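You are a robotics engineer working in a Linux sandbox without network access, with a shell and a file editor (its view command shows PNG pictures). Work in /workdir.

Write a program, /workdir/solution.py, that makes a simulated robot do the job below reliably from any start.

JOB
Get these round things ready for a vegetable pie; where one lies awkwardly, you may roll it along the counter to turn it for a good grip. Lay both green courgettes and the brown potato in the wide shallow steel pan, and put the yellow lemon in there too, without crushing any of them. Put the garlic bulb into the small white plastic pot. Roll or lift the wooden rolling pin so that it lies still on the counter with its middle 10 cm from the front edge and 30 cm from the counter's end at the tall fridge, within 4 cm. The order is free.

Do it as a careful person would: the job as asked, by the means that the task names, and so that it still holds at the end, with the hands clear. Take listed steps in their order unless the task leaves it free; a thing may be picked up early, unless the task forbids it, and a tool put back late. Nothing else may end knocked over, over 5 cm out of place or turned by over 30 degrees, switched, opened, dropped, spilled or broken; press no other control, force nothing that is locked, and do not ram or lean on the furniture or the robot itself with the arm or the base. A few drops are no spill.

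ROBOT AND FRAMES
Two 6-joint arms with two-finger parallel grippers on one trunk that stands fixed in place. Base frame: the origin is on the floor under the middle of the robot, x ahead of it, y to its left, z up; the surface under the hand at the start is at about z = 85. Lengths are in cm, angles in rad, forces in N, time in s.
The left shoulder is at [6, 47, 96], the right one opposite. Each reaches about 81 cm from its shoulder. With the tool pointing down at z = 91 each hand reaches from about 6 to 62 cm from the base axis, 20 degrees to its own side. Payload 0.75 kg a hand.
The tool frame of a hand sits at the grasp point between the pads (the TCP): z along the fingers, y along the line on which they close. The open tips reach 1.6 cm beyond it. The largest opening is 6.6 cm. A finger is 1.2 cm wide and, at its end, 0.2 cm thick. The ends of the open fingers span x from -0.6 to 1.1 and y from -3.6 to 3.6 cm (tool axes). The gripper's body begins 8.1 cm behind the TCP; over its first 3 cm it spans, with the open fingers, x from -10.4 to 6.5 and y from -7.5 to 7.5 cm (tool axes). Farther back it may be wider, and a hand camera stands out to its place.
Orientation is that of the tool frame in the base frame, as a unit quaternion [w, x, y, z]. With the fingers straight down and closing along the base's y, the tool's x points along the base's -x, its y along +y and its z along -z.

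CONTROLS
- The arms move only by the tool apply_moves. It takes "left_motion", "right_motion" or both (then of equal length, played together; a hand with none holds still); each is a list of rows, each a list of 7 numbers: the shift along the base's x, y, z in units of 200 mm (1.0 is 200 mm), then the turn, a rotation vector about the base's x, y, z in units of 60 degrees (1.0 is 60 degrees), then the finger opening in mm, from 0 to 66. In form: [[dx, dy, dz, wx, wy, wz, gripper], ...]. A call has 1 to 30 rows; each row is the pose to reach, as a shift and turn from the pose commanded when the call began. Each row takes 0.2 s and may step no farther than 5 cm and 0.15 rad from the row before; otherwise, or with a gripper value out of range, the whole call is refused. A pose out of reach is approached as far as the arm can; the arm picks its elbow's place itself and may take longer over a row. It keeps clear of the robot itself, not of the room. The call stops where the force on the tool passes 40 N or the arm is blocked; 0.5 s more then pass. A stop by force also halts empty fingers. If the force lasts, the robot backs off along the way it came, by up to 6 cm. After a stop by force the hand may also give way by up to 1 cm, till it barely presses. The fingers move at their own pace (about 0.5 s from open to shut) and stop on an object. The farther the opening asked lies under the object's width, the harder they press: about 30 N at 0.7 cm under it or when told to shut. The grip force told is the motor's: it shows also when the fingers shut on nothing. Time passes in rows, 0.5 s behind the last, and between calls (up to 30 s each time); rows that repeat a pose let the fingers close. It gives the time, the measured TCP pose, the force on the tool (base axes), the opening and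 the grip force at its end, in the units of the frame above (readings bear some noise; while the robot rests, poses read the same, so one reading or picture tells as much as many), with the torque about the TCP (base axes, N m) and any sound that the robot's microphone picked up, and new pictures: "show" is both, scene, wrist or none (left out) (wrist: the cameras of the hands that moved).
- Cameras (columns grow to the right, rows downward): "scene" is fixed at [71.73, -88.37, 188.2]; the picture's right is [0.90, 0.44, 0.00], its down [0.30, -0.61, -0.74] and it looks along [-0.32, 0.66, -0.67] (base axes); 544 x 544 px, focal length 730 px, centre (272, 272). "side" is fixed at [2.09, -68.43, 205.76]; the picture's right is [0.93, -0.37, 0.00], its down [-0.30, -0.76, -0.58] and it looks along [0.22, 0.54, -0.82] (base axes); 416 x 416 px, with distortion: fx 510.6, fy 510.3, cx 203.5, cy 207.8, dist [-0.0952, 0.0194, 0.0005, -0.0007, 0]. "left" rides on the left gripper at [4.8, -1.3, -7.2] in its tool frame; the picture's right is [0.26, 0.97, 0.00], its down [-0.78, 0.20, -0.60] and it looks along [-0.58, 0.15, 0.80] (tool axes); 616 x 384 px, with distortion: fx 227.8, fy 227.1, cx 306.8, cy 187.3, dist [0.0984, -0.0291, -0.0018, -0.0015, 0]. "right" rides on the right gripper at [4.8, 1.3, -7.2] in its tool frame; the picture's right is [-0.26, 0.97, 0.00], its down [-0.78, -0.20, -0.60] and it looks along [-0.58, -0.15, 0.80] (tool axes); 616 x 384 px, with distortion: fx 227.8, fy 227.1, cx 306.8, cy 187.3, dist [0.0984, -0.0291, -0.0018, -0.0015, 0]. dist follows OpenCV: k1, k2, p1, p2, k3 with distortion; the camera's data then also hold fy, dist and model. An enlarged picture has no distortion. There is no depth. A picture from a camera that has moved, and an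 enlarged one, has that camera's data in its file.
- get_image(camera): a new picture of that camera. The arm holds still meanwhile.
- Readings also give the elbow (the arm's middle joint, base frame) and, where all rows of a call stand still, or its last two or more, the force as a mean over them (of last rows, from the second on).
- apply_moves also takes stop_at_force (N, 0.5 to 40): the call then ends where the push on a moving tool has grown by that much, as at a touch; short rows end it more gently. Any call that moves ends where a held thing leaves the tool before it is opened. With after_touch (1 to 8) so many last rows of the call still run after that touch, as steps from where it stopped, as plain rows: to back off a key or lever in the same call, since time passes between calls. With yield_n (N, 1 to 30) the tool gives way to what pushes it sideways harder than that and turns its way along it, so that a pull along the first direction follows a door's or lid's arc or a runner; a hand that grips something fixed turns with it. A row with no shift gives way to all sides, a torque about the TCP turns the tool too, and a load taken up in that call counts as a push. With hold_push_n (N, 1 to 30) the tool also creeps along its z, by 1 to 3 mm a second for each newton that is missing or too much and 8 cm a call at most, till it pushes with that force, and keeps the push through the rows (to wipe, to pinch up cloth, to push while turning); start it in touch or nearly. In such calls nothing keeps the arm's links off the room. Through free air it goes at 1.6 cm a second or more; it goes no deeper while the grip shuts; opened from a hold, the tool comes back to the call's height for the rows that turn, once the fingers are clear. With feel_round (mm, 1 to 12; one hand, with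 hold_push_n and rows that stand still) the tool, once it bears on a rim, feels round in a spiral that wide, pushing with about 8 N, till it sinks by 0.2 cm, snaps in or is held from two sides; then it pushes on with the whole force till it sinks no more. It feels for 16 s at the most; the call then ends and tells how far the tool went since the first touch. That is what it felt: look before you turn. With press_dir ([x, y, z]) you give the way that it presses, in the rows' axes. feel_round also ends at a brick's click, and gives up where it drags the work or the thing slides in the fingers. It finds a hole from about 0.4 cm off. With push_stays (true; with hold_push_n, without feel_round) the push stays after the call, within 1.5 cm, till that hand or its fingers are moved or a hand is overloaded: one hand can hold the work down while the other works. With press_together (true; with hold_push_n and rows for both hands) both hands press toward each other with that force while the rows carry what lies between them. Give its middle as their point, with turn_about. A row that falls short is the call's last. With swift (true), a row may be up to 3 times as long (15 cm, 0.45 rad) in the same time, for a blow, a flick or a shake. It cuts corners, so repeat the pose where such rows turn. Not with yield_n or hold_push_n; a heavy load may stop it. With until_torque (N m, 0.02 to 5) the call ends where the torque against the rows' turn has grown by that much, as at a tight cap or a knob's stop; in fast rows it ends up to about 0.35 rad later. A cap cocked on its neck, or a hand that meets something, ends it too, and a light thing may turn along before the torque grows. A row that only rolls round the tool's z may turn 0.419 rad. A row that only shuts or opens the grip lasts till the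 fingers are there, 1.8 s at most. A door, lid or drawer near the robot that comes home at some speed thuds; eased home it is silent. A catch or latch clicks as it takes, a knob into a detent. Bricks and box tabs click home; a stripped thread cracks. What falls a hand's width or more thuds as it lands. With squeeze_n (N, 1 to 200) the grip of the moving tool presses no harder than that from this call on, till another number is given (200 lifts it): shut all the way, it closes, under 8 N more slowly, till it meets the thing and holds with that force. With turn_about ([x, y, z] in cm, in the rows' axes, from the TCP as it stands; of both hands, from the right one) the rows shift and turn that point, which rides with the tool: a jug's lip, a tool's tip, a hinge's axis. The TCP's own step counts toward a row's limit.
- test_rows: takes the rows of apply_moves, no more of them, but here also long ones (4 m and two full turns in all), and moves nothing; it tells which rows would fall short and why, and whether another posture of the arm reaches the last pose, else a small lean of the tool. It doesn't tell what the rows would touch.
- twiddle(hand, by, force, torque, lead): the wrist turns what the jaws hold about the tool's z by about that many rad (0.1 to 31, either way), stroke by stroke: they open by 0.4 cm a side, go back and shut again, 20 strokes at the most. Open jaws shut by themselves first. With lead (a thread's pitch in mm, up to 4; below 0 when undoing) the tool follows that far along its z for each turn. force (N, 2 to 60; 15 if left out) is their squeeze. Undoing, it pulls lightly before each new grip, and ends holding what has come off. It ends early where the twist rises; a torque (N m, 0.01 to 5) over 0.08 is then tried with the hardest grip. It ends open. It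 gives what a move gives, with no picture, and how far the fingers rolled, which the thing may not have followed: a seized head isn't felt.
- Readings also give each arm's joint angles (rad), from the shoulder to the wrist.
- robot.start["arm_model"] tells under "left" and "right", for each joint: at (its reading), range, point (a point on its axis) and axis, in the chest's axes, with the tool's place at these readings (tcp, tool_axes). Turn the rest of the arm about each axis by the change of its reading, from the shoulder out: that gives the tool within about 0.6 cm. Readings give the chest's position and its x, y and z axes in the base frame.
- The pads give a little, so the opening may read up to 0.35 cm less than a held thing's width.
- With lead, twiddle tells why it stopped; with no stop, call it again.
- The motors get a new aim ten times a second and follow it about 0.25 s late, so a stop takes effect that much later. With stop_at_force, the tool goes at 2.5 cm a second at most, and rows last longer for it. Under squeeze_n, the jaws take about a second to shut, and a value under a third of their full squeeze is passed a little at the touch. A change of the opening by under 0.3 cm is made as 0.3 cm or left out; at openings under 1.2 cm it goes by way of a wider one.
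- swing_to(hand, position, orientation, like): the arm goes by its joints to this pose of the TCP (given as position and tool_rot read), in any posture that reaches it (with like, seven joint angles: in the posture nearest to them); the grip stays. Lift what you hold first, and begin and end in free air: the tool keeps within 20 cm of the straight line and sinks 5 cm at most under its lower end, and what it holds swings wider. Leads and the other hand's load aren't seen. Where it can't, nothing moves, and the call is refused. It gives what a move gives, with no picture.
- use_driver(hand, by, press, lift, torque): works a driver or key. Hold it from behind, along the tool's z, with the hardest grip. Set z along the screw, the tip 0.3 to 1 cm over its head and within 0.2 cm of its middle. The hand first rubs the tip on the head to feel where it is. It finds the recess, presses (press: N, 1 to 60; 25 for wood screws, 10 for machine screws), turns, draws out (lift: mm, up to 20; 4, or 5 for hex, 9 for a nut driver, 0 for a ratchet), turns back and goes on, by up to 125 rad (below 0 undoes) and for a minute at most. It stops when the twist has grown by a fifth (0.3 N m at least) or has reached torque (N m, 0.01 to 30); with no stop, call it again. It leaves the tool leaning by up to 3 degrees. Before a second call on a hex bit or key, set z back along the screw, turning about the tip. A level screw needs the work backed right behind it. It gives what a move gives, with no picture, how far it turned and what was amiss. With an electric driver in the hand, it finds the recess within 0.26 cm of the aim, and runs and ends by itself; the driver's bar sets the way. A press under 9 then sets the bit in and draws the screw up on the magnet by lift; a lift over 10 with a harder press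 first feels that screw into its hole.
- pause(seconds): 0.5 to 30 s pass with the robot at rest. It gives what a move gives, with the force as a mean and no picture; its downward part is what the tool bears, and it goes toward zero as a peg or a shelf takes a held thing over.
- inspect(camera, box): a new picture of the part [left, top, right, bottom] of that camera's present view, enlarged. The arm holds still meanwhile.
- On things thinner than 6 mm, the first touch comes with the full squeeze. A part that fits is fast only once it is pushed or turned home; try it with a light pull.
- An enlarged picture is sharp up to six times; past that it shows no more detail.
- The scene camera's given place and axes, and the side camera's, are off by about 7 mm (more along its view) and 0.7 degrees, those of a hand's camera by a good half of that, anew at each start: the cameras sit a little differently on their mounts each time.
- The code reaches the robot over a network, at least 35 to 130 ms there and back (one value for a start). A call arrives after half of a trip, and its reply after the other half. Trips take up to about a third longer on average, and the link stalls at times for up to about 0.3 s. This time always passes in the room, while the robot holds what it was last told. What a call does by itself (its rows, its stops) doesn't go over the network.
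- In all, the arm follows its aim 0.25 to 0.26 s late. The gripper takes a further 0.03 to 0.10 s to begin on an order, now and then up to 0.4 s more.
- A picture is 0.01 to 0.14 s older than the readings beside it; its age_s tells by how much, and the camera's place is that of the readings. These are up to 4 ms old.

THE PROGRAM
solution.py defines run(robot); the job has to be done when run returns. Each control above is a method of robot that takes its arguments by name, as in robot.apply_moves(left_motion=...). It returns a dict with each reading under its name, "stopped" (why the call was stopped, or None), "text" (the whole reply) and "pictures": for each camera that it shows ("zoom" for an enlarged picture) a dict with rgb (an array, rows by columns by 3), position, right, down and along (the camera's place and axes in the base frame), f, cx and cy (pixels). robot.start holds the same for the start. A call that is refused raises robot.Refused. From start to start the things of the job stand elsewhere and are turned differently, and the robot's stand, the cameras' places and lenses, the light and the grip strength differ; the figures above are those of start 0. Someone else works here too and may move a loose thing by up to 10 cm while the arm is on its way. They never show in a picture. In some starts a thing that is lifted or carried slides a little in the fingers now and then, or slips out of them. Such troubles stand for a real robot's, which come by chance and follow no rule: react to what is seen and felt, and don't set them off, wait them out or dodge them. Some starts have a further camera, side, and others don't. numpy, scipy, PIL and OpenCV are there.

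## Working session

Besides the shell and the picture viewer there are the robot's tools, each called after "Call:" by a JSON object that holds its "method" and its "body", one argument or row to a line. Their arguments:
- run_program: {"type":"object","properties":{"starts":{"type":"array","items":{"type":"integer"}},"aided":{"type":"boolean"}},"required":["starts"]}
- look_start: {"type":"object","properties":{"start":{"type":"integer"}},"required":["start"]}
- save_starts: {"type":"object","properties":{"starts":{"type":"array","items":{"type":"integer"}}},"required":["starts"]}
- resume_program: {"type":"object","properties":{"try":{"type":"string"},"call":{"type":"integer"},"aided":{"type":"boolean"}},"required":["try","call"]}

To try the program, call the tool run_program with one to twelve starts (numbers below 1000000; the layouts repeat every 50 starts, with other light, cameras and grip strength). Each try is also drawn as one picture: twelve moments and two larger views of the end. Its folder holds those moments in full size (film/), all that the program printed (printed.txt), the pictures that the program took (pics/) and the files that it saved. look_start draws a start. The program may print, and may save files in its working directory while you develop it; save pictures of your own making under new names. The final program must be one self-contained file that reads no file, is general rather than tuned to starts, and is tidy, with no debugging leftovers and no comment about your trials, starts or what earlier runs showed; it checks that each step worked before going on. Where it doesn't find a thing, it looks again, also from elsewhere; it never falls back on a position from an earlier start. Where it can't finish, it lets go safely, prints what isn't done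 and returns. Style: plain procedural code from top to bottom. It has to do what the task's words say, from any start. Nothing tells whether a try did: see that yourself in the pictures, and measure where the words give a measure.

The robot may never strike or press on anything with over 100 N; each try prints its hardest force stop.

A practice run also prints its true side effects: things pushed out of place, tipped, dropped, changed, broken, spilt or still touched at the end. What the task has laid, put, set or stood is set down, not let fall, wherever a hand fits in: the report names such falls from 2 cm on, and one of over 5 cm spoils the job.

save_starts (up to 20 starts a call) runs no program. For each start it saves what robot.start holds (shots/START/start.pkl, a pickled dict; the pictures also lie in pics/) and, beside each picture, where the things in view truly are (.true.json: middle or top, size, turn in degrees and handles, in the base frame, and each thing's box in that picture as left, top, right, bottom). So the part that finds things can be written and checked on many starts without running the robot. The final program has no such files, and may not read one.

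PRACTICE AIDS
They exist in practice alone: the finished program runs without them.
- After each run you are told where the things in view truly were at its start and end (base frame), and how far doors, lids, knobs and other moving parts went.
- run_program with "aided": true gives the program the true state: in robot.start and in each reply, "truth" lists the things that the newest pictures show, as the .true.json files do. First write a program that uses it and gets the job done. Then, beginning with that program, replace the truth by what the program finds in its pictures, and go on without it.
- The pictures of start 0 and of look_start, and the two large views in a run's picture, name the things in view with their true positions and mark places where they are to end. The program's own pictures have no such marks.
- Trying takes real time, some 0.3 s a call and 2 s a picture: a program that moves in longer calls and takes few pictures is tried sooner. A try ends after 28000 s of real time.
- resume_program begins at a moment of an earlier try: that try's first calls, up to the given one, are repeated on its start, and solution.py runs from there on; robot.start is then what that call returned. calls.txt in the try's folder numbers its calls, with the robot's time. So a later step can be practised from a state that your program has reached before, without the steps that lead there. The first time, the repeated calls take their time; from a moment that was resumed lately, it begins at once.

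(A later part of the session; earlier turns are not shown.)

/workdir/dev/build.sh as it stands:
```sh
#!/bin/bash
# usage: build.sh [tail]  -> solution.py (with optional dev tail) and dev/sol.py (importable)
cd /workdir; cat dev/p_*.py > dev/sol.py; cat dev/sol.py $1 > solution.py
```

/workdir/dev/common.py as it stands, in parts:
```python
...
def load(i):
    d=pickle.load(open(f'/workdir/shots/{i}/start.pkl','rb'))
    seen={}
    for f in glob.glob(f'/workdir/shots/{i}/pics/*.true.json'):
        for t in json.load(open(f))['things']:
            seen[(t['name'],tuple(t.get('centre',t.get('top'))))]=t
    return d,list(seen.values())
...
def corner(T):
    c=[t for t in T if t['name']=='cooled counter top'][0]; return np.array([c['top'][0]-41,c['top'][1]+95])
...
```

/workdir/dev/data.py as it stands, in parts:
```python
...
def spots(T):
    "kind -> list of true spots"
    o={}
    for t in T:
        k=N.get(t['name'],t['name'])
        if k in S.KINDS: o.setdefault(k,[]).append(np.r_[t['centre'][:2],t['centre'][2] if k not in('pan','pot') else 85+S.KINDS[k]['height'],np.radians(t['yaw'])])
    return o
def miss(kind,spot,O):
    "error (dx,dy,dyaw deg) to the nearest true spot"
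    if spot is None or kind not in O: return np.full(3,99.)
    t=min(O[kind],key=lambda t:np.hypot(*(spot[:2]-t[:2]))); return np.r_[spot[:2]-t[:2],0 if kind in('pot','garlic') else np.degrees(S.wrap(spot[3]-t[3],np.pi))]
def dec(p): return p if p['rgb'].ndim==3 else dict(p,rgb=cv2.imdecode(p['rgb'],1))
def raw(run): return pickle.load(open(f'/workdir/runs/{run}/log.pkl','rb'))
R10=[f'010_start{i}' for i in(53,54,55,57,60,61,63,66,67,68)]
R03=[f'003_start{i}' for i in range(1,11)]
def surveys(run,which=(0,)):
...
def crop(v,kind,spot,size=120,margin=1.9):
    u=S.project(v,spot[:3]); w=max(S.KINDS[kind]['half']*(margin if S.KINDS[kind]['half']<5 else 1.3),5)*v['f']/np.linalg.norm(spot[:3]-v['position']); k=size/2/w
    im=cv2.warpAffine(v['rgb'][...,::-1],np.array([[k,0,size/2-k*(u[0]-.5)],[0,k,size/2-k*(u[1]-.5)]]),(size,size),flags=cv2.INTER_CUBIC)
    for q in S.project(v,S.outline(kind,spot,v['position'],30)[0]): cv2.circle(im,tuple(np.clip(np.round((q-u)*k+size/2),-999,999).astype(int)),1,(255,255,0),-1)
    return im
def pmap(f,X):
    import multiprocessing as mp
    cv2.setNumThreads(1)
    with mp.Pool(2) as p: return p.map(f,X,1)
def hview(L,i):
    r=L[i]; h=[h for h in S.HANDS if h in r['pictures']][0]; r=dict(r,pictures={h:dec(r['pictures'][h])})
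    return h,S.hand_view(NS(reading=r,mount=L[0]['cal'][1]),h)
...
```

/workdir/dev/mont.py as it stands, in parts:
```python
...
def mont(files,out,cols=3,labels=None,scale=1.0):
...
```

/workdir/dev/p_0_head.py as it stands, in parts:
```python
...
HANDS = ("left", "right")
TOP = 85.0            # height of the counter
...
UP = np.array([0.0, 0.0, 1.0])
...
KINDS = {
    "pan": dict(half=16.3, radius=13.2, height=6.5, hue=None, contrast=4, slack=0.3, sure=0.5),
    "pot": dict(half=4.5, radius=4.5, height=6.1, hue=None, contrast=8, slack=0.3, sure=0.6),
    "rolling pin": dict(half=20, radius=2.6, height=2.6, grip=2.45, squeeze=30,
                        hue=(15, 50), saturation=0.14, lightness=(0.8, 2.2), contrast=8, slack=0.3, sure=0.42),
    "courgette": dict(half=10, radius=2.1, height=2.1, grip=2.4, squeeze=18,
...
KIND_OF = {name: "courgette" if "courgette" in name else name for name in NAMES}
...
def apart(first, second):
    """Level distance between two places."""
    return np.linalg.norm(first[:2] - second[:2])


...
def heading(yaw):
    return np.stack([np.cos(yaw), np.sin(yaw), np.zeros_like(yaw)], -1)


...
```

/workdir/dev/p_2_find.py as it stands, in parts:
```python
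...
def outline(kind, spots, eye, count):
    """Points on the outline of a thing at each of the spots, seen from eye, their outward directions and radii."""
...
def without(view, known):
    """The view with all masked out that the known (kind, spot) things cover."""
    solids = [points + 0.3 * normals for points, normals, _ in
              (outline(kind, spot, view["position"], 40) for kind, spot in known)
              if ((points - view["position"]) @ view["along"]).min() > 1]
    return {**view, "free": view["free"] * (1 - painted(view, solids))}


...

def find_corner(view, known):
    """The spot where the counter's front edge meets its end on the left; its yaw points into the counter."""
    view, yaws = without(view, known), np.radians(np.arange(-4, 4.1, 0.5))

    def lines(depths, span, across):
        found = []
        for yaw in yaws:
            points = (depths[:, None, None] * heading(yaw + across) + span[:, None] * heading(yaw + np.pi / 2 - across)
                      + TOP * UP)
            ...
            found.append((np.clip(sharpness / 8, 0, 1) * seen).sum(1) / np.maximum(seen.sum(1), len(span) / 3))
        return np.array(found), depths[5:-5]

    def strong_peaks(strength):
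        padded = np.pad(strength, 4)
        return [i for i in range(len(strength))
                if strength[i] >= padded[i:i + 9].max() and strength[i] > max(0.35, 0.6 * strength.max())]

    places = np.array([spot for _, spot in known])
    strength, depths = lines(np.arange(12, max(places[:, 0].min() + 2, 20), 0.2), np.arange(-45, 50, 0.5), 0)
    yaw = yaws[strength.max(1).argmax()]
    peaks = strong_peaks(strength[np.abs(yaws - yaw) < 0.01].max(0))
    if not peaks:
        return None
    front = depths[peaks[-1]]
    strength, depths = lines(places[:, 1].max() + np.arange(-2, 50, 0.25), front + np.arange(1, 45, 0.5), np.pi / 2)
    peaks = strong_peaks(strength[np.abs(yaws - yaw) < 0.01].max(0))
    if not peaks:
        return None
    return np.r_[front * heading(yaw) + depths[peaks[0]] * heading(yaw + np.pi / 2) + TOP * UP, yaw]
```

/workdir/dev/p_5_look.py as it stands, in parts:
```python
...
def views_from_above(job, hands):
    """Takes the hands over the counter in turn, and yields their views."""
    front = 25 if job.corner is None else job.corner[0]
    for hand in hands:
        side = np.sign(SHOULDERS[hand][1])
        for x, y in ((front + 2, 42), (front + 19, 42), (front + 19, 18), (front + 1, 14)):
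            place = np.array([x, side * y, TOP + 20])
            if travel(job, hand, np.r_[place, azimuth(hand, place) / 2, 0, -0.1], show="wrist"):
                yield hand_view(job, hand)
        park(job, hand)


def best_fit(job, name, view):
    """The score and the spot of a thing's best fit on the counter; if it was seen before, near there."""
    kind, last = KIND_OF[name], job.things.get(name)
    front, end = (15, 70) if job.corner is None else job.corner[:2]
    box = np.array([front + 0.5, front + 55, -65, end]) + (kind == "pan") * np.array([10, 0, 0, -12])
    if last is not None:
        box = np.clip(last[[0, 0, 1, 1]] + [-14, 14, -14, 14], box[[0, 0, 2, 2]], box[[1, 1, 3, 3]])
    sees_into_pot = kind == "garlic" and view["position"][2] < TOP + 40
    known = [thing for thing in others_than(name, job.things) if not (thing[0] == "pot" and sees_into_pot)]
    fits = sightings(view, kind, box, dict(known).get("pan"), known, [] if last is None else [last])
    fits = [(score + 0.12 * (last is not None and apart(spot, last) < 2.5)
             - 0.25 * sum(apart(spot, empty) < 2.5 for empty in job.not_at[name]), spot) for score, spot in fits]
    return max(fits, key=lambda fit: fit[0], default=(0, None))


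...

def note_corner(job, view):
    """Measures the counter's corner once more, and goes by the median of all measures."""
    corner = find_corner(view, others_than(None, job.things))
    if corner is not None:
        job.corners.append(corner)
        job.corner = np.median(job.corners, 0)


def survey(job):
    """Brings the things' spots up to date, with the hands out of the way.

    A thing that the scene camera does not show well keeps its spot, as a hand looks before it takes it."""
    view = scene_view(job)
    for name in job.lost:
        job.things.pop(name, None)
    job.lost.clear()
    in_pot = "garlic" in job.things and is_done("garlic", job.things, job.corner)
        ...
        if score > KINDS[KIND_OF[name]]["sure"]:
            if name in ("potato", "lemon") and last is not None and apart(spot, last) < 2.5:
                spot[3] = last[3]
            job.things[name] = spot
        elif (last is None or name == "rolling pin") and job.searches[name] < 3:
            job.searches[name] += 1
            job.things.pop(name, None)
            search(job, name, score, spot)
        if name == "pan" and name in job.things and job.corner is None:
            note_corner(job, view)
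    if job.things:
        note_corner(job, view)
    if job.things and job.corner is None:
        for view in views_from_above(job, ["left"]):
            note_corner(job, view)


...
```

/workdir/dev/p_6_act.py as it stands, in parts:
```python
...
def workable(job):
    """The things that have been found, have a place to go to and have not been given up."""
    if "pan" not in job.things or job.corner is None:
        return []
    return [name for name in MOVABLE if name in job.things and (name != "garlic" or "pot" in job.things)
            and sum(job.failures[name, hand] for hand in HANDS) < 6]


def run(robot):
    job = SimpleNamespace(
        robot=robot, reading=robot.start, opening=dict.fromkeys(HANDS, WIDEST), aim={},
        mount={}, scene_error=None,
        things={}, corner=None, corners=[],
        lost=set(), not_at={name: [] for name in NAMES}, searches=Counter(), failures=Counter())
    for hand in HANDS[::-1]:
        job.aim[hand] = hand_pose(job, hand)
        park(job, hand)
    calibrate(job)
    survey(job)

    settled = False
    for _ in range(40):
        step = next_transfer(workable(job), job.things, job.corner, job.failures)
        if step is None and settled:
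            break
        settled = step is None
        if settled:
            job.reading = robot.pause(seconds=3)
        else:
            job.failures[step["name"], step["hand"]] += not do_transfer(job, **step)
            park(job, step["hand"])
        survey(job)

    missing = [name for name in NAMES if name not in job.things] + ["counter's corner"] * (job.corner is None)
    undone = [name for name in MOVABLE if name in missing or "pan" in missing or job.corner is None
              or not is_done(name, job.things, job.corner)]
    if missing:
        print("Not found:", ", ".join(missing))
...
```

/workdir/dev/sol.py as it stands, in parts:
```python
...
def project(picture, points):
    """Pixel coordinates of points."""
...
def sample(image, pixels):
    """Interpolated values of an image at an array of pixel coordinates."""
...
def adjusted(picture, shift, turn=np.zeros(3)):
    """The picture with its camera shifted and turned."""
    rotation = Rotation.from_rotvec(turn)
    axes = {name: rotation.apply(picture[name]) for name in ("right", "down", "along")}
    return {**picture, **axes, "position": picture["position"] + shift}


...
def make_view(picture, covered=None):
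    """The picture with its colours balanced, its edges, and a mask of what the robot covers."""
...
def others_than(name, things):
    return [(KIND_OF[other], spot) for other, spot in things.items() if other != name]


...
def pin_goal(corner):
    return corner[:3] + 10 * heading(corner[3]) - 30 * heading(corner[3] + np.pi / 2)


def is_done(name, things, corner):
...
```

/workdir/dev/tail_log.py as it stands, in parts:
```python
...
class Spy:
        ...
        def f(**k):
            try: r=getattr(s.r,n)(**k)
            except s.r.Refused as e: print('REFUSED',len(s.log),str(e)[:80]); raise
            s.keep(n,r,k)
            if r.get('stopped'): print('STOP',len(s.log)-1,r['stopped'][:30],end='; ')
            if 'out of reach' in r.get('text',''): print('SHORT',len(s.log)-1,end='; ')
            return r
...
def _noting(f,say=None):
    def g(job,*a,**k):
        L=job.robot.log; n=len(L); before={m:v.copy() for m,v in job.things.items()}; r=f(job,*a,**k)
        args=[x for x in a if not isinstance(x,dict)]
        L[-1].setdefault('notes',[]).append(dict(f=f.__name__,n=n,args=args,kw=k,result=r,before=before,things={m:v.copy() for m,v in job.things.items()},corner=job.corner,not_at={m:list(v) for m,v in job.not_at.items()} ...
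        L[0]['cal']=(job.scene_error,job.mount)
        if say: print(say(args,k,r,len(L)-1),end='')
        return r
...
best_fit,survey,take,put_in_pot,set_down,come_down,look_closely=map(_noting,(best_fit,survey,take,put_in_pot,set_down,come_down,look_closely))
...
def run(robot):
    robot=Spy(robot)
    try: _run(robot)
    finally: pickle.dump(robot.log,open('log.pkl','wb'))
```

```bash
cd /workdir/dev; export OMP_NUM_THREADS=1; sed -i 's/args=\[x for x in a if not isinstance(x,dict)\]/args=[x for x in a if not isinstance(x,dict) and not callable(x)]/' tail_log.py
cat > t_survey.py <<'E'
from data import *
class Bot:
    def __init__(s,p): s.p=p
    def get_image(s,camera): return dict(pictures=dict(scene=s.p))
def cases(run):
    if run.startswith('s'):
        d,T=load(int(run[1:])); yield run,d['pictures']['scene'],spots(T),corner(T)
    else:
        for lab,P,O,c in surveys(run): yield lab,P[0],O,c
def one(run):
    out=[]
    for lab,p,O,c in cases(run):
        job=NS(robot=Bot(p),scene_error=(np.zeros(3),np.zeros(3)),things={},corner=None,corners=[],lost=set(),not_at={n:[] for n in S.NAMES},searches=S.Counter())
        srch=[]
        def search(job,name,score,spot):
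            srch.append((name,round(score,2))); k=S.KIND_OF[name]
            job.things[name]=max(O[k],key=lambda t:min([S.apart(t,s) for s in job.things.values()]+[99]))
        S.search=search; S.views_from_above=lambda *a:[]
        t0=time.time(); S.survey(job)
        bad={n:miss(S.KIND_OF[n],s,O) for n,s in job.things.items() if np.hypot(*miss(S.KIND_OF[n],s,O)[:2])>3}
        ce=[S.pin_goal(k)[:2]-[c[0]+10,c[1]-30] for k in job.corners]
        if srch or bad or len(ce)<2 or np.abs(ce).max()>1.6: out.append(f'{lab} search {srch} bad {bad} corners {ce} {time.time()-t0:.0f}s')
    return out
print('\n'.join(sum(pmap(one,R10+R03),[])))
E
./build.sh dev/tail_log.py; python t_survey.py | head -30
```

```text
55/0 search [('second courgette', 0), ('pot', np.float64(0.45)), ('potato', np.float64(0.13)), ('garlic', np.float64(0.45))] bad {} corners [array([ -0.4 , -42.45]), array([-0.2 , -0.15])] 9s
61/0 search [] bad {} corners [array([-0.  , -0.05])] 10s
63/0 search [('second courgette', 0), ('pot', np.float64(0.37)), ('potato', np.float64(0.27)), ('garlic', np.float64(0.39))] bad {} corners [array([  0.2 , -39.85]), array([ 0.2 , -0.95])] 8s
66/0 search [('second courgette', np.float64(0.2)), ('pot', np.float64(0.38)), ('potato', np.float64(0.15)), ('garlic', np.float64(0.3))] bad {} corners [array([  0.17, -49.79]), array([-0.26,  0.05])] 8s
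67/0 search [('pot', np.float64(0.49)), ('potato', np.float64(0.4)), ('garlic', np.float64(0.3))] bad {} corners [array([-0.29, -9.27]), array([-0.37, -0.15])] 9s
68/0 search [('pot', np.float64(0.43)), ('potato', np.float64(0.39)), ('garlic', np.float64(0.42))] bad {} corners [array([ 0.07, -9.73]), array([-0.01, -0.69])] 9s
1 search [('second courgette', np.float64(0.1)), ('pot', np.float64(0.33)), ('potato', np.float64(0.15)), ('garlic', np.float64(0.54))] bad {} corners [array([ -0.6 , -42.63]), array([-0.6 , -0.05])] 9s
2 search [('second courgette', 0), ('pot', np.float64(0.32)), ('potato', np.float64(0.15)), ('garlic', np.float64(0.51))] bad {} corners [array([  0.2 , -52.74]), array([0.2 , 0.35])] 8s
3 search [('second courgette', np.float64(0.1)), ('pot', np.float64(0.36)), ('potato', np.float64(0.07)), ('garlic', np.float64(0.41))] bad {} corners [array([  0.26, -23.82]), array([0.46, 0.09])] 8s
5 search [('second courgette', 0), ('pot', np.float64(0.25)), ('potato', np.float64(0.37)), ('garlic', np.float64(0.41))] bad {} corners [array([ -0.43, -45.94]), array([-0.02,  0.3 ])] 8s
6 search [('pot', np.float64(0.45)), ('potato', np.float64(0.16))] bad {'garlic': array([  5.7, -56.3,   0. ])} corners [array([  0.15, -35.84]), array([ 0.45, -1.91])] 8s
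8 search [('pot', np.float64(0.43)), ('potato', np.float64(0.14)), ('garlic', np.float64(0.33))] bad {} corners [array([ -0.  , -22.27]), array([-0.,  1.])] 9s
9 search [('second courgette', np.float64(0.33)), ('pot', np.float64(0.33)), ('potato', np.float64(0.36)), ('garlic', np.float64(0.51))] bad {} corners [array([ -0.  , -31.32]), array([ 0.2, -0.2])] 8s
10 search [('second courgette', np.float64(0.09)), ('pot', np.float64(0.38)), ('potato', np.float64(0.11)), ('garlic', np.float64(0.29))] bad {} corners [array([  0.2 , -34.49]), array([ 0.4, -0.5])] 8s
```

```bash
cd /workdir/dev; export OMP_NUM_THREADS=1; python - <<'E'
s=open('p_2_find.py').read()
s=s.replace('''    places = np.array([spot for _, spot in known])
''','''    places = np.array([spot for _, spot in known])
    leftmost = max(outline(kind, spot, view["position"], 40)[0][:, 1].max() for kind, spot in known)
''').replace("lines(places[:, 1].max() + np.arange(-2, 50, 0.25),","lines(leftmost + np.arange(-4, 50, 0.25),")
open('p_2_find.py','w').write(s)
s=open('p_5_look.py').read()
s=s.replace('''        if name == "pan" and name in job.things and job.corner is None:
            note_corner(job, view)
    if job.things:
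        note_corner(job, view)
    if job.things and job.corner is None:
''','''        if name == "lemon" and job.corner is None:
            # What is still to be found looks much like the floor or the fridge.
            note_corner(job, view)
    note_corner(job, view)
    if job.corner is None:
''').replace('''    corner = find_corner(view, others_than(None, job.things))
''','''    corner = find_corner(view, others_than(None, job.things)) if job.things else None
''')
open('p_5_look.py','w').write(s)
s=open('p_6_act.py').read()
s=s.replace('''            and sum(job.failures[name, hand] for hand in HANDS) < 6]''','''            and job.tries[name] < 9]''')
s=s.replace("searches=Counter(), failures=Counter())","searches=Counter(), tries=Counter(), failures=Counter())")
s=s.replace('''            job.failures[step["name"]''','''            job.tries[step["name"]] += 1
            job.failures[step["name"]''')
open('p_6_act.py','w').write(s)
s=open('t_survey.py').read().replace("R10+R03","R10+R03+[f's{i}' for i in range(20)]*('all' in sys.argv)").replace("round(score,2)","round(float(score),2)").replace("corners {ce}","corners {np.round(ce,1).tolist()}")
open('t_survey.py','w').write(s)
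E
./build.sh dev/tail_log.py; python t_survey.py | head -30
```

```text
54/0 search [] bad {'rolling pin': array([ -9.43, -18.61,   1.22])} corners [[-6.4, -0.4], [-6.4, 0.8]] 12s
55/0 search [('garlic', 0.33)] bad {} corners [[-0.2, 0.2], [-0.2, -0.3]] 11s
63/0 search [] bad {'rolling pin': array([-5.33, 65.74, -2.22])} corners [] 12s
66/0 search [('potato', 0.44)] bad {} corners [[-0.3, 0.3], [-0.3, 0.1]] 11s
5 search [('garlic', 0.6)] bad {} corners [[-0.0, 0.0], [-0.0, 0.1]] 10s
6 search [('potato', 0.48)] bad {} corners [[0.4, -2.0], [0.4, -1.9]] 9s
10 search [] bad {'rolling pin': array([ -5.62, -67.3 ,   4.81])} corners [[0.2, 0.1], [0.2, -0.9]] 11s
```

```bash
cd /workdir/dev; export OMP_NUM_THREADS=1; python - <<'E'
s=open('p_2_find.py').read()
a=s.index('def find_corner')
s=s[:a]+'''def edge_strengths(view, depths, span, across, along):
    """How clear an edge shows on the counter at each of the depths, in the direction across, over a span along."""
    pixels = project(view, depths[:, None, None] * heading(across) + span[:, None] * heading(along) + TOP * UP)
    lab = sample(view["lab"], pixels)
    change = np.linalg.norm(lab[4:] - lab[:-4], axis=2)
    sharpness = change[3:-3] - np.minimum(change[:-6], change[6:])
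    seen = sample(view["free"], pixels[5:-5])
    return np.pad((np.clip(sharpness / 8, 0, 1) * seen).sum(1) / np.maximum(seen.sum(1), len(span) / 3), 5)


def strong_peaks(strengths):
    return [i for i, strength in enumerate(strengths)
            if strength > max(0.35, 0.6 * strengths.max()) and strength >= strengths[i - 4:i + 5].max()]


def find_front(view, known):
    """The distance and the yaw of the counter's front edge, the last long edge before the known things; or None."""
    view, yaws = without(view, known), np.radians(np.arange(-4, 4.1, 0.5))
    depths = np.arange(12, max(min(spot[0] for _, spot in known) + 2, 20), 0.2)
    strengths = np.array([edge_strengths(view, depths, np.arange(-45, 50, 0.5), yaw, yaw + np.pi / 2) for yaw in yaws])
    yaw = yaws[strengths.max(1).argmax()]
    peaks = strong_peaks(strengths[np.abs(yaws - yaw) < 0.01].max(0))
    return (depths[peaks[-1]], yaw) if peaks else None


def find_end(view, known, front, yaw):
    """The distance of the counter's end at the fridge, the first long edge left of the known things; or None."""
    leftmost = max(outline(kind, spot, view["position"], 40)[0][:, 1].max() for kind, spot in known)
    view, depths = without(view, known), leftmost + np.arange(-4, 50, 0.25)
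    peaks = strong_peaks(np.max([edge_strengths(view, depths, front + np.arange(1, 45, 0.5), turn + np.pi / 2, turn)
                                 for turn in yaw + np.radians([-0.5, 0, 0.5])], 0))
    return depths[peaks[0]] if peaks else None
'''
open('p_2_find.py','w').write(s)
s=open('p_5_look.py').read()
s=s.replace('''    front = 25 if job.corner is None else job.corner[0]
    for hand in hands:
''','''    for hand in hands:
''').replace("for x, y in ((front + 2, 42), (front + 19, 42), (front + 19, 18), (front + 1, 14)):","for x, y in ((24, 42), (44, 42), (44, 18), (24, 14)):")
s=s.replace('''    front, end = (15, 70) if job.corner is None else job.corner[:2]
''','''    front, end = np.median(job.fronts or [(15, 0)], 0)[0], np.median(job.ends or [70])
''')
a=s.index('def note_corner'); b=s.index('def survey')
s=s[:a]+'''def note_edges(job, view, end_too=True):
    """Measures the counter's edges once more. Its corner, whose yaw points into it, goes by all measures."""
    known = others_than(None, job.things)
    line = find_front(view, known) if known else None
    job.fronts += [] if line is None else [line]
    if job.fronts and end_too:
        front, yaw = np.median(job.fronts, 0)
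        end = find_end(view, known, front, yaw)
        job.ends += [] if end is None else [end]
        if job.ends:
            job.corner = np.r_[front * heading(yaw) + np.median(job.ends) * heading(yaw + np.pi / 2) + TOP * UP, yaw]


'''+s[b:]
s=s.replace('''        if name == "lemon" and job.corner is None:
            # What is still to be found looks much like the floor or the fridge.
            note_corner(job, view)
    note_corner(job, view)
''','''        if name in ("pan", "lemon") and job.corner is None:
            # The edges tell what comes next from the floor and the fridge, which look much like it.
            note_edges(job, view, end_too=name == "lemon")
    note_edges(job, view)
''').replace("note_corner(job, view)","note_edges(job, view)")
open('p_5_look.py','w').write(s)
s=open('p_6_act.py').read().replace("corner=None, corners=[],","fronts=[], ends=[], corner=None,")
open('p_6_act.py','w').write(s)
s=open('t_survey.py').read().replace("corners=[]","fronts=[],ends=[]")
a=s.index("        ce=["); b=s.index("    return out")
s=s[:a]+'''        ce=np.r_[[f[0]-c[0] for f in job.fronts],np.subtract(job.ends,c[1])]
        if srch or bad or len(ce)<5 or np.abs(ce).max()>1.6: out.append(f'{lab} search {srch} bad {bad} edges {np.round(ce,1)} {time.time()-t0:.0f}s')
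'''+s[b:]
open('t_survey.py','w').write(s)
E
./build.sh dev/tail_log.py; python t_survey.py all | head -40
```

```text
55/0 search [('garlic', 0.33)] bad {} edges [-0.4 -0.2 -0.2  0.5 -0.3] 9s
66/0 search [('potato', 0.41)] bad {} edges [-0.  -0.  -0.  -0.3 -0.2] 10s
5 search [('garlic', 0.61)] bad {} edges [-0.2 -0.2 -0.2 -0.1  0.4] 11s
6 search [('potato', 0.49)] bad {} edges [ 0.2  0.2  0.2 -1.7 -1.6] 10s
s0 search [] bad {'second courgette': array([-1.58,  2.66, -1.2 ]), 'pot': array([-1.33,  2.84,  0.  ]), 'potato': array([-1.95,  2.52,  3.54]), 'garlic': array([-2.59,  4.52,  0.  ])} edges [-2.4 -2.4 -2.4  3.7  3.5] 10s
s1 search [('garlic', 0.63)] bad {'lemon': array([-3.34, -0.5 , 11.72]), 'potato': array([ -3.34,   0.83, -67.87])} edges [-3.2 -3.2 -3.2  0.4  0.5] 9s
s2 search [] bad {} edges [0.8 0.8 0.8 2.  2. ] 11s
s4 search [('rolling pin', 0.19)] bad {'potato': array([-2.02, -2.24, -6.37])} edges [ 7.8 -1.4 -1.4 -1.6 -1.6] 9s
s5 search [('garlic', 0.48)] bad {} edges [-2.2 -2.  -2.   2.   2.1] 12s
s6 search [('potato', 0.44)] bad {} edges [ 1.   1.   1.  -3.5 -3.6] 11s
s9 search [] bad {} edges [1.6 1.8 1.8 0.9 0.9] 9s
s10 search [] bad {'pan': array([-2.52,  3.55,  1.39]), 'rolling pin': array([-2.99,  3.31,  0.55]), 'first courgette': array([-1.95,  2.66, -0.41]), 'second courgette': array([-2.54,  5.92,  5.49]), 'lemon': array([-2.06,  2.64, -2.59]), 'pot': array([-2.93,  5.99,  0.  ]), 'potato': array([-4.19,  5.3 , -8.96]), 'garlic': array([-3.45,  6.8 ,  0.  ])} edges [-2.8 -2.8 -2.8  5.8  5.5] 9s
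s11 search [] bad {'pot': array([-0.61, -3.55,  0.  ]), 'potato': array([-0.54, -3.77, -1.8 ]), 'garlic': array([-1.09, -2.85,  0.  ])} edges [-0.2 -0.2 -0.  -3.9 -4. ] 9s
s14 search [('garlic', 0.57)] bad {'potato': array([  0.92,  -3.74, -10.01])} edges [ 0.8  0.8  1.  -4.2 -4.3] 9s
s16 search [('rolling pin', 0.27)] bad {'potato': array([43.18,  9.53, -3.45])} edges [13.   0.6  0.6 -0.2  0.2] 9s
s19 search [('potato', 0.4)] bad {} edges [ 2.8  2.8  2.2 -1.7 -1.7] 9s
```

```bash
cd /workdir/dev; export OMP_NUM_THREADS=1; cat > /tmp/a.py <<'E'
import sys; sys.path.insert(0,'/workdir/dev')
from data import *
def cases(run):
    if run.startswith('s'):
        d,T=load(int(run[1:])); yield run,d['pictures']['scene'],spots(T),corner(T)
    else:
        for lab,P,O,c in surveys(run): yield lab,P[0],O,c
def one(run):
    out=[]
    for lab,p,O,c in cases(run):
        v=S.without(S.make_view(p),[('pan',O['pan'][0])]); d=np.arange(12,O['pan'][0][0],.2); yaws=np.radians(np.arange(-4,4.1,.5)); row=[]
        for span in(np.arange(-45,50,.5),np.arange(-70,50,.5)):
            A=np.array([S.edge_strengths(v,d,span,y,y+np.pi/2) for y in yaws]); y=yaws[A.max(1).argmax()]; a=A[np.abs(yaws-y)<.01].max(0)
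            off=S.np.median([0]); tol=1.2 if run[0]!='s' else 3.4
            t=a[np.abs(d-c[0])<tol].max(); f=a[d>c[0]+tol+1].max(); row+=[t,t/a.max(),f,f/a.max()]
        out.append((lab,row))
    return out
R=sum(pmap(one,R10+R03+[f's{i}' for i in range(20)]),[])
A=np.array([r[1] for r in R])
for nm,B in(('cal',A[:20]),('raw',A[20:])):
    print(nm); print(np.percentile(B,[0,10,50,90,100],axis=0).T)
E
python /tmp/a.py
```

```text
cal
[[0.7  0.76 0.92 1.   1.  ]
 [0.7  0.76 0.92 1.   1.  ]
 [0.31 0.35 0.43 0.49 0.57]
 [0.31 0.35 0.43 0.49 0.57]
 [0.76 0.79 0.92 1.   1.  ]
 [0.8  0.81 0.94 1.   1.  ]
 [0.33 0.35 0.41 0.47 0.48]
 [0.33 0.35 0.42 0.48 0.5 ]]
raw
[[0.73 0.8  0.89 0.97 1.  ]
 [0.75 0.86 0.96 1.   1.  ]
 [0.31 0.36 0.43 0.54 0.57]
 [0.33 0.36 0.46 0.55 0.63]
 [0.78 0.8  0.88 0.97 1.  ]
 [0.82 0.87 0.98 1.   1.  ]
 [0.29 0.34 0.41 0.45 0.57]
 [0.31 0.35 0.43 0.53 0.61]]
```

```bash
cd /workdir/dev; export OMP_NUM_THREADS=1; python - <<'E'
s=open('p_2_find.py').read()
s=s.replace("def strong_peaks(strengths):\n    return [i for i, strength in enumerate(strengths)\n            if strength > max(0.35, 0.6 * strengths.max())","def strong_peaks(strengths, share):\n    return [i for i, strength in enumerate(strengths)\n            if strength > max(0.35, share * strengths.max())")
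s=s.replace("np.arange(-45, 50, 0.5), yaw","np.arange(-70, 50, 0.5), yaw").replace("< 0.01].max(0))\n    return (depths","< 0.01].max(0), 0.7)\n    return (depths")
s=s.replace('''    peaks = strong_peaks(np.max([edge_strengths(view, depths, front + np.arange(1, 45, 0.5), turn + np.pi / 2, turn)
                                 for turn in yaw + np.radians([-0.5, 0, 0.5])], 0))
''','''    strengths = np.array([edge_strengths(view, depths, front + np.arange(1, 45, 0.5), turn + np.pi / 2, turn)
                          for turn in yaw + np.radians([-0.5, 0, 0.5])])
    peaks = strong_peaks(strengths.max(0), 0.6)
''')
open('p_2_find.py','w').write(s)
E
./build.sh dev/tail_log.py; python t_survey.py all | cut -c1-150| head -40
```

```text
55/0 search [('garlic', 0.33)] bad {} edges [-0.4 -0.2 -0.2  0.5 -0.3] 11s
66/0 search [('potato', 0.41)] bad {} edges [-0.2 -0.2 -0.2 -0.  -0. ] 11s
5 search [('garlic', 0.61)] bad {} edges [-0.2 -0.2 -0.2 -0.1  0.4] 11s
6 search [('potato', 0.49)] bad {} edges [ 0.2  0.2  0.2 -2.  -1.9] 11s
s0 search [] bad {'second courgette': array([-1.58,  2.66, -1.2 ]), 'pot': array([-1.33,  2.84,  0.  ]), 'potato': array([-1.95,  2.52,  3.54]), 'garl
s1 search [('garlic', 0.63)] bad {'lemon': array([-3.34, -0.5 , 11.72]), 'potato': array([ -3.34,   0.83, -67.87])} edges [-3.2 -3.2 -3.2  0.4  0.5] 9
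s2 search [] bad {} edges [0.8 0.8 0.8 1.7 1.8] 10s
s4 search [] bad {'potato': array([-2.01, -2.25, -5.61])} edges [-1.4 -1.4 -1.4 -1.6 -1.6] 8s
s5 search [('garlic', 0.48)] bad {} edges [-2.2 -2.  -2.   2.   2.1] 7s
s6 search [('potato', 0.44)] bad {} edges [ 1.   1.   1.  -4.  -3.6] 10s
s9 search [] bad {} edges [1.6 1.8 1.8 0.9 0.9] 10s
s10 search [] bad {'pan': array([-2.52,  3.55,  1.39]), 'rolling pin': array([-2.99,  3.31,  0.55]), 'first courgette': array([-1.95,  2.66, -0.41]), 
s11 search [] bad {'pot': array([-0.61, -3.56,  0.  ]), 'potato': array([-0.55, -3.77, -4.31])} edges [-0.2 -0.  -0.  -4.9 -5. ] 9s
s14 search [('garlic', 0.57)] bad {'potato': array([  0.92,  -3.74, -10.01])} edges [ 0.8  0.8  1.  -4.2 -4.3] 10s
s19 search [('potato', 0.4)] bad {} edges [ 2.8  2.8  2.2 -1.7 -1.7] 9s
```

Call:
{"method": "run_program", "body": {
  "starts": [51,52,56,58,59],
  "aided": true
}}

```text
start 51: the program ran to its end; ended at 799 s after 243 calls; force stops 0; side effects: none; picture: runs/012_start51/film.png
truly, at the start (base frame, cm): courgette middle [55.0, -40.1, 87.1], turned 2.0 degrees; wide steel pan middle [60.9, -12.0, 88.2], turned 100.0 degrees; courgette middle [46.0, 10.8, 87.1], turned -178.0 degrees; unpeeled potato middle [29.1, 27.2, 87.4], turned -76.0 degrees; garlic middle [46.5, 31.7, 87.1], turned 51.0 degrees; deli pot middle [67.0, 17.7, 88.1], turned -19.0 degrees; lemon middle [30.5, -34.3, 87.6], turned -76.0 degrees; rolling pin middle [31.1, -7.7, 87.6], turned 89.0 degrees; cooled counter top top [66.0, -45.0, 85.0], turned -90.0 degrees
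truly, at the end (base frame, cm): courgette middle [62.4, -19.7, 87.5], turned -1.0 degrees; wide steel pan middle [60.9, -12.0, 88.2], turned 100.0 degrees; courgette middle [59.2, -3.6, 87.5], turned 29.0 degrees; unpeeled potato middle [64.6, -11.2, 87.8], turned 57.0 degrees; garlic middle [67.0, 17.9, 87.4], turned 30.0 degrees; deli pot middle [66.3, 17.8, 88.1], turned -17.0 degrees; lemon middle [54.2, -13.1, 88.0], turned -167.0 degrees; rolling pin middle [33.9, 20.8, 87.5], turned 87.0 degrees; cooled counter top top [66.0, -45.0, 85.0], turned -90.0 degrees
truly, parts that move: top cold drawer slides from 0 (shut) to 460 (open) mm: 0 at the start, 0 to 0 on the way, 0 at the end; middle counter door turns from 0 (shut) to 105 (open) degrees: 0 at the start, 0 to 0 on the way, 0 at the end
SEARCH potato@29 lem:r fir:r gar:l SEARCH garlic@112 pot:l pot:r sec:l sec:r gar:l FAIL@204 gar:l FAIL@206 gar:l FAIL@208 gar:r FAIL@210 gar:r FAIL@212 gar:l FAIL@214 gar:r FAIL@216 gar:l FAIL@218 rol:l Not in place: garlic

start 52: the program ran to its end; ended at 408 s after 177 calls; force stops 2, the hardest at 40 N; side effects: none; picture: runs/012_start52/film.png
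truly, at the start (base frame, cm): courgette middle [43.1, -43.9, 87.1], turned -95.0 degrees; wide steel pan middle [55.0, -8.3, 88.2], turned -9.0 degrees; courgette middle [42.4, 16.1, 87.1], turned -174.0 degrees; unpeeled potato middle [26.3, 14.6, 87.4], turned 22.0 degrees; garlic middle [46.4, 32.6, 87.1], turned -85.0 degrees; deli pot middle [62.0, 25.2, 88.1], turned -47.0 degrees; lemon middle [32.2, -39.8, 87.6], turned -13.0 degrees; rolling pin middle [27.7, -13.6, 87.6], turned 93.0 degrees; cooled counter top top [61.0, -40.0, 85.0], turned -90.0 degrees
truly, at the end (base frame, cm): courgette middle [61.8, -10.5, 87.5], turned -113.0 degrees; wide steel pan middle [54.7, -8.2, 88.2], turned -10.0 degrees; courgette middle [47.9, -6.3, 87.5], turned 111.0 degrees; unpeeled potato middle [55.7, -5.8, 87.8], turned 64.0 degrees; garlic middle [62.1, 25.1, 87.4], turned -35.0 degrees; deli pot middle [61.5, 24.9, 88.1], turned -56.0 degrees; lemon middle [45.2, -13.4, 87.9], turned 111.0 degrees; rolling pin middle [29.5, 24.6, 87.6], turned 88.0 degrees; cooled counter top top [61.0, -40.0, 85.0], turned -90.0 degrees
truly, parts that move: top cold drawer slides from 0 (shut) to 460 (open) mm: 0 at the start, 0 to 0 on the way, 0 at the end
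lem:r gar:l sec:r pot:r SHORT 141; fir:l STOP 157 stopped in row 2 (left hand): ; STOP 158 stopped in row 9 (left hand): ; rol:l All is in place.

start 56: the program ran to its end; ended at 378 s after 165 calls; force stops 0; side effects: none; picture: runs/012_start56/film.png
truly, at the start (base frame, cm): courgette middle [50.5, -25.6, 87.1], turned 12.0 degrees; wide steel pan middle [53.1, -2.5, 88.2], turned 86.0 degrees; courgette middle [48.0, 19.6, 87.1], turned 0.0 degrees; unpeeled potato middle [30.5, 36.9, 87.4], turned 164.0 degrees; garlic middle [40.6, 35.7, 87.1], turned -64.0 degrees; deli pot middle [50.7, 31.6, 88.1], turned 166.0 degrees; lemon middle [27.8, -36.1, 87.6], turned 147.0 degrees; rolling pin middle [31.7, -6.6, 87.6], turned 98.0 degrees; cooled counter top top [66.0, -35.0, 85.0], turned -90.0 degrees
truly, at the end (base frame, cm): courgette middle [50.6, -7.4, 87.5], turned 43.0 degrees; wide steel pan middle [53.1, -2.2, 88.2], turned 86.0 degrees; courgette middle [53.9, 6.5, 87.5], turned -3.0 degrees; unpeeled potato middle [48.4, -0.8, 87.8], turned 160.0 degrees; garlic middle [51.6, 32.3, 87.4], turned -94.0 degrees; deli pot middle [51.0, 32.2, 88.1], turned 163.0 degrees; lemon middle [57.9, -11.9, 87.9], turned -91.0 degrees; rolling pin middle [34.1, 28.5, 87.5], turned 92.0 degrees; cooled counter top top [66.0, -35.0, 85.0], turned -90.0 degrees
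truly, parts that move: top cold drawer slides from 0 (shut) to 460 (open) mm: 0 at the start, 0 to 0 on the way, 0 at the end; middle counter door turns from 0 (shut) to 105 (open) degrees: 0 at the start, 0 to 0 on the way, 0 at the end
gar:l fir:r lem:r pot:l sec:l rol:l All is in place.

start 58: the program ran to its end; ended at 396 s after 165 calls; force stops 0; side effects: none; picture: runs/012_start58/film.png
truly, at the start (base frame, cm): courgette middle [55.5, -27.3, 87.1], turned -12.0 degrees; wide steel pan middle [56.2, 4.3, 88.2], turned -88.0 degrees; courgette middle [37.5, 25.4, 87.1], turned -178.0 degrees; unpeeled potato middle [34.6, 35.7, 87.4], turned 138.0 degrees; garlic middle [42.3, 39.0, 87.1], turned -162.0 degrees; deli pot middle [59.5, 34.8, 88.1], turned -164.0 degrees; lemon middle [34.8, -27.0, 87.6], turned -14.0 degrees; rolling pin middle [33.0, 1.7, 87.6], turned -90.0 degrees; cooled counter top top [66.0, -45.0, 85.0], turned -90.0 degrees; mince portion middle [61.0, -63.0, 88.9], turned 67.0 degrees; wiping cloth middle [40.2, -85.1, 85.0], its own corners [[26.3, -74.4, 85.1], [29.2, -98.2, 85.1], [53.2, -95.5, 85.1], [50.3, -71.8, 85.1]], 100% lying open; mince portion middle [61.0, -73.0, 88.9], turned 56.0 degrees; mince portion middle [61.0, -53.0, 88.9], turned -174.0 degrees; prep board middle [66.0, -63.0, 85.9], turned -88.0 degrees; mince portion middle [71.0, -63.0, 88.9], turned -101.0 degrees; mince portion middle [71.0, -53.0, 88.9], turned 175.0 degrees
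truly, at the end (base frame, cm): courgette middle [58.2, -1.3, 87.5], turned 49.0 degrees; wide steel pan middle [56.2, 4.3, 88.2], turned -88.0 degrees; courgette middle [56.2, 13.4, 87.1], turned -178.0 degrees; unpeeled potato middle [51.9, 4.6, 87.8], turned 130.0 degrees; garlic middle [60.6, 34.1, 87.4], turned 149.0 degrees; deli pot middle [59.7, 34.5, 88.1], turned -165.0 degrees; lemon middle [49.2, -2.6, 88.0], turned 2.0 degrees; rolling pin middle [35.7, 20.5, 87.5], turned -97.0 degrees; cooled counter top top [66.0, -45.0, 85.0], turned -90.0 degrees
truly, parts that move: top cold drawer slides from 0 (shut) to 460 (open) mm: 0 at the start, 0 to 0 on the way, 0 at the end
gar:l pot:l fir:l lem:r sec:r rol:l All is in place.

start 59: the program ran to its end; ended at 546 s after 208 calls; force stops 0; side effects: none; picture: runs/012_start59/film.png
truly, at the start (base frame, cm): courgette middle [52.8, -30.9, 87.1], turned -100.0 degrees; wide steel pan middle [60.7, -4.2, 88.2], turned 1.0 degrees; courgette middle [40.5, 18.9, 87.1], turned -178.0 degrees; unpeeled potato middle [33.7, 28.5, 87.4], turned 103.0 degrees; garlic middle [42.0, 28.2, 87.1], turned -131.0 degrees; deli pot middle [60.9, 38.3, 88.1], turned -96.0 degrees; lemon middle [29.4, -45.1, 87.6], turned -167.0 degrees; rolling pin middle [30.8, -7.7, 87.6], turned -76.0 degrees; cooled counter top top [66.0, -45.0, 85.0], turned -90.0 degrees
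truly, at the end (base frame, cm): courgette middle [56.8, 0.0, 87.1], turned -152.0 degrees; wide steel pan middle [60.7, -4.2, 88.2], turned 1.0 degrees; courgette middle [64.4, -7.8, 87.5], turned 47.0 degrees; unpeeled potato middle [57.2, -7.1, 87.8], turned -81.0 degrees; garlic middle [61.6, 38.0, 87.4], turned -143.0 degrees; deli pot middle [60.8, 38.6, 88.1], turned -97.0 degrees; lemon middle [52.2, -12.3, 87.9], turned 179.0 degrees; rolling pin middle [35.3, 19.6, 87.6], turned -86.0 degrees; cooled counter top top [66.0, -45.0, 85.0], turned -90.0 degrees
truly, parts that move: top cold drawer slides from 0 (shut) to 460 (open) mm: 0 at the start, 0 to 0 on the way, 0 at the end; middle counter door turns from 0 (shut) to 105 (open) degrees: 0 at the start, 0 to 0 on the way, 0 at the end
gar:l lem:r fir:r sec:l sec:r pot:l pot:r rol:l All is in place.
```

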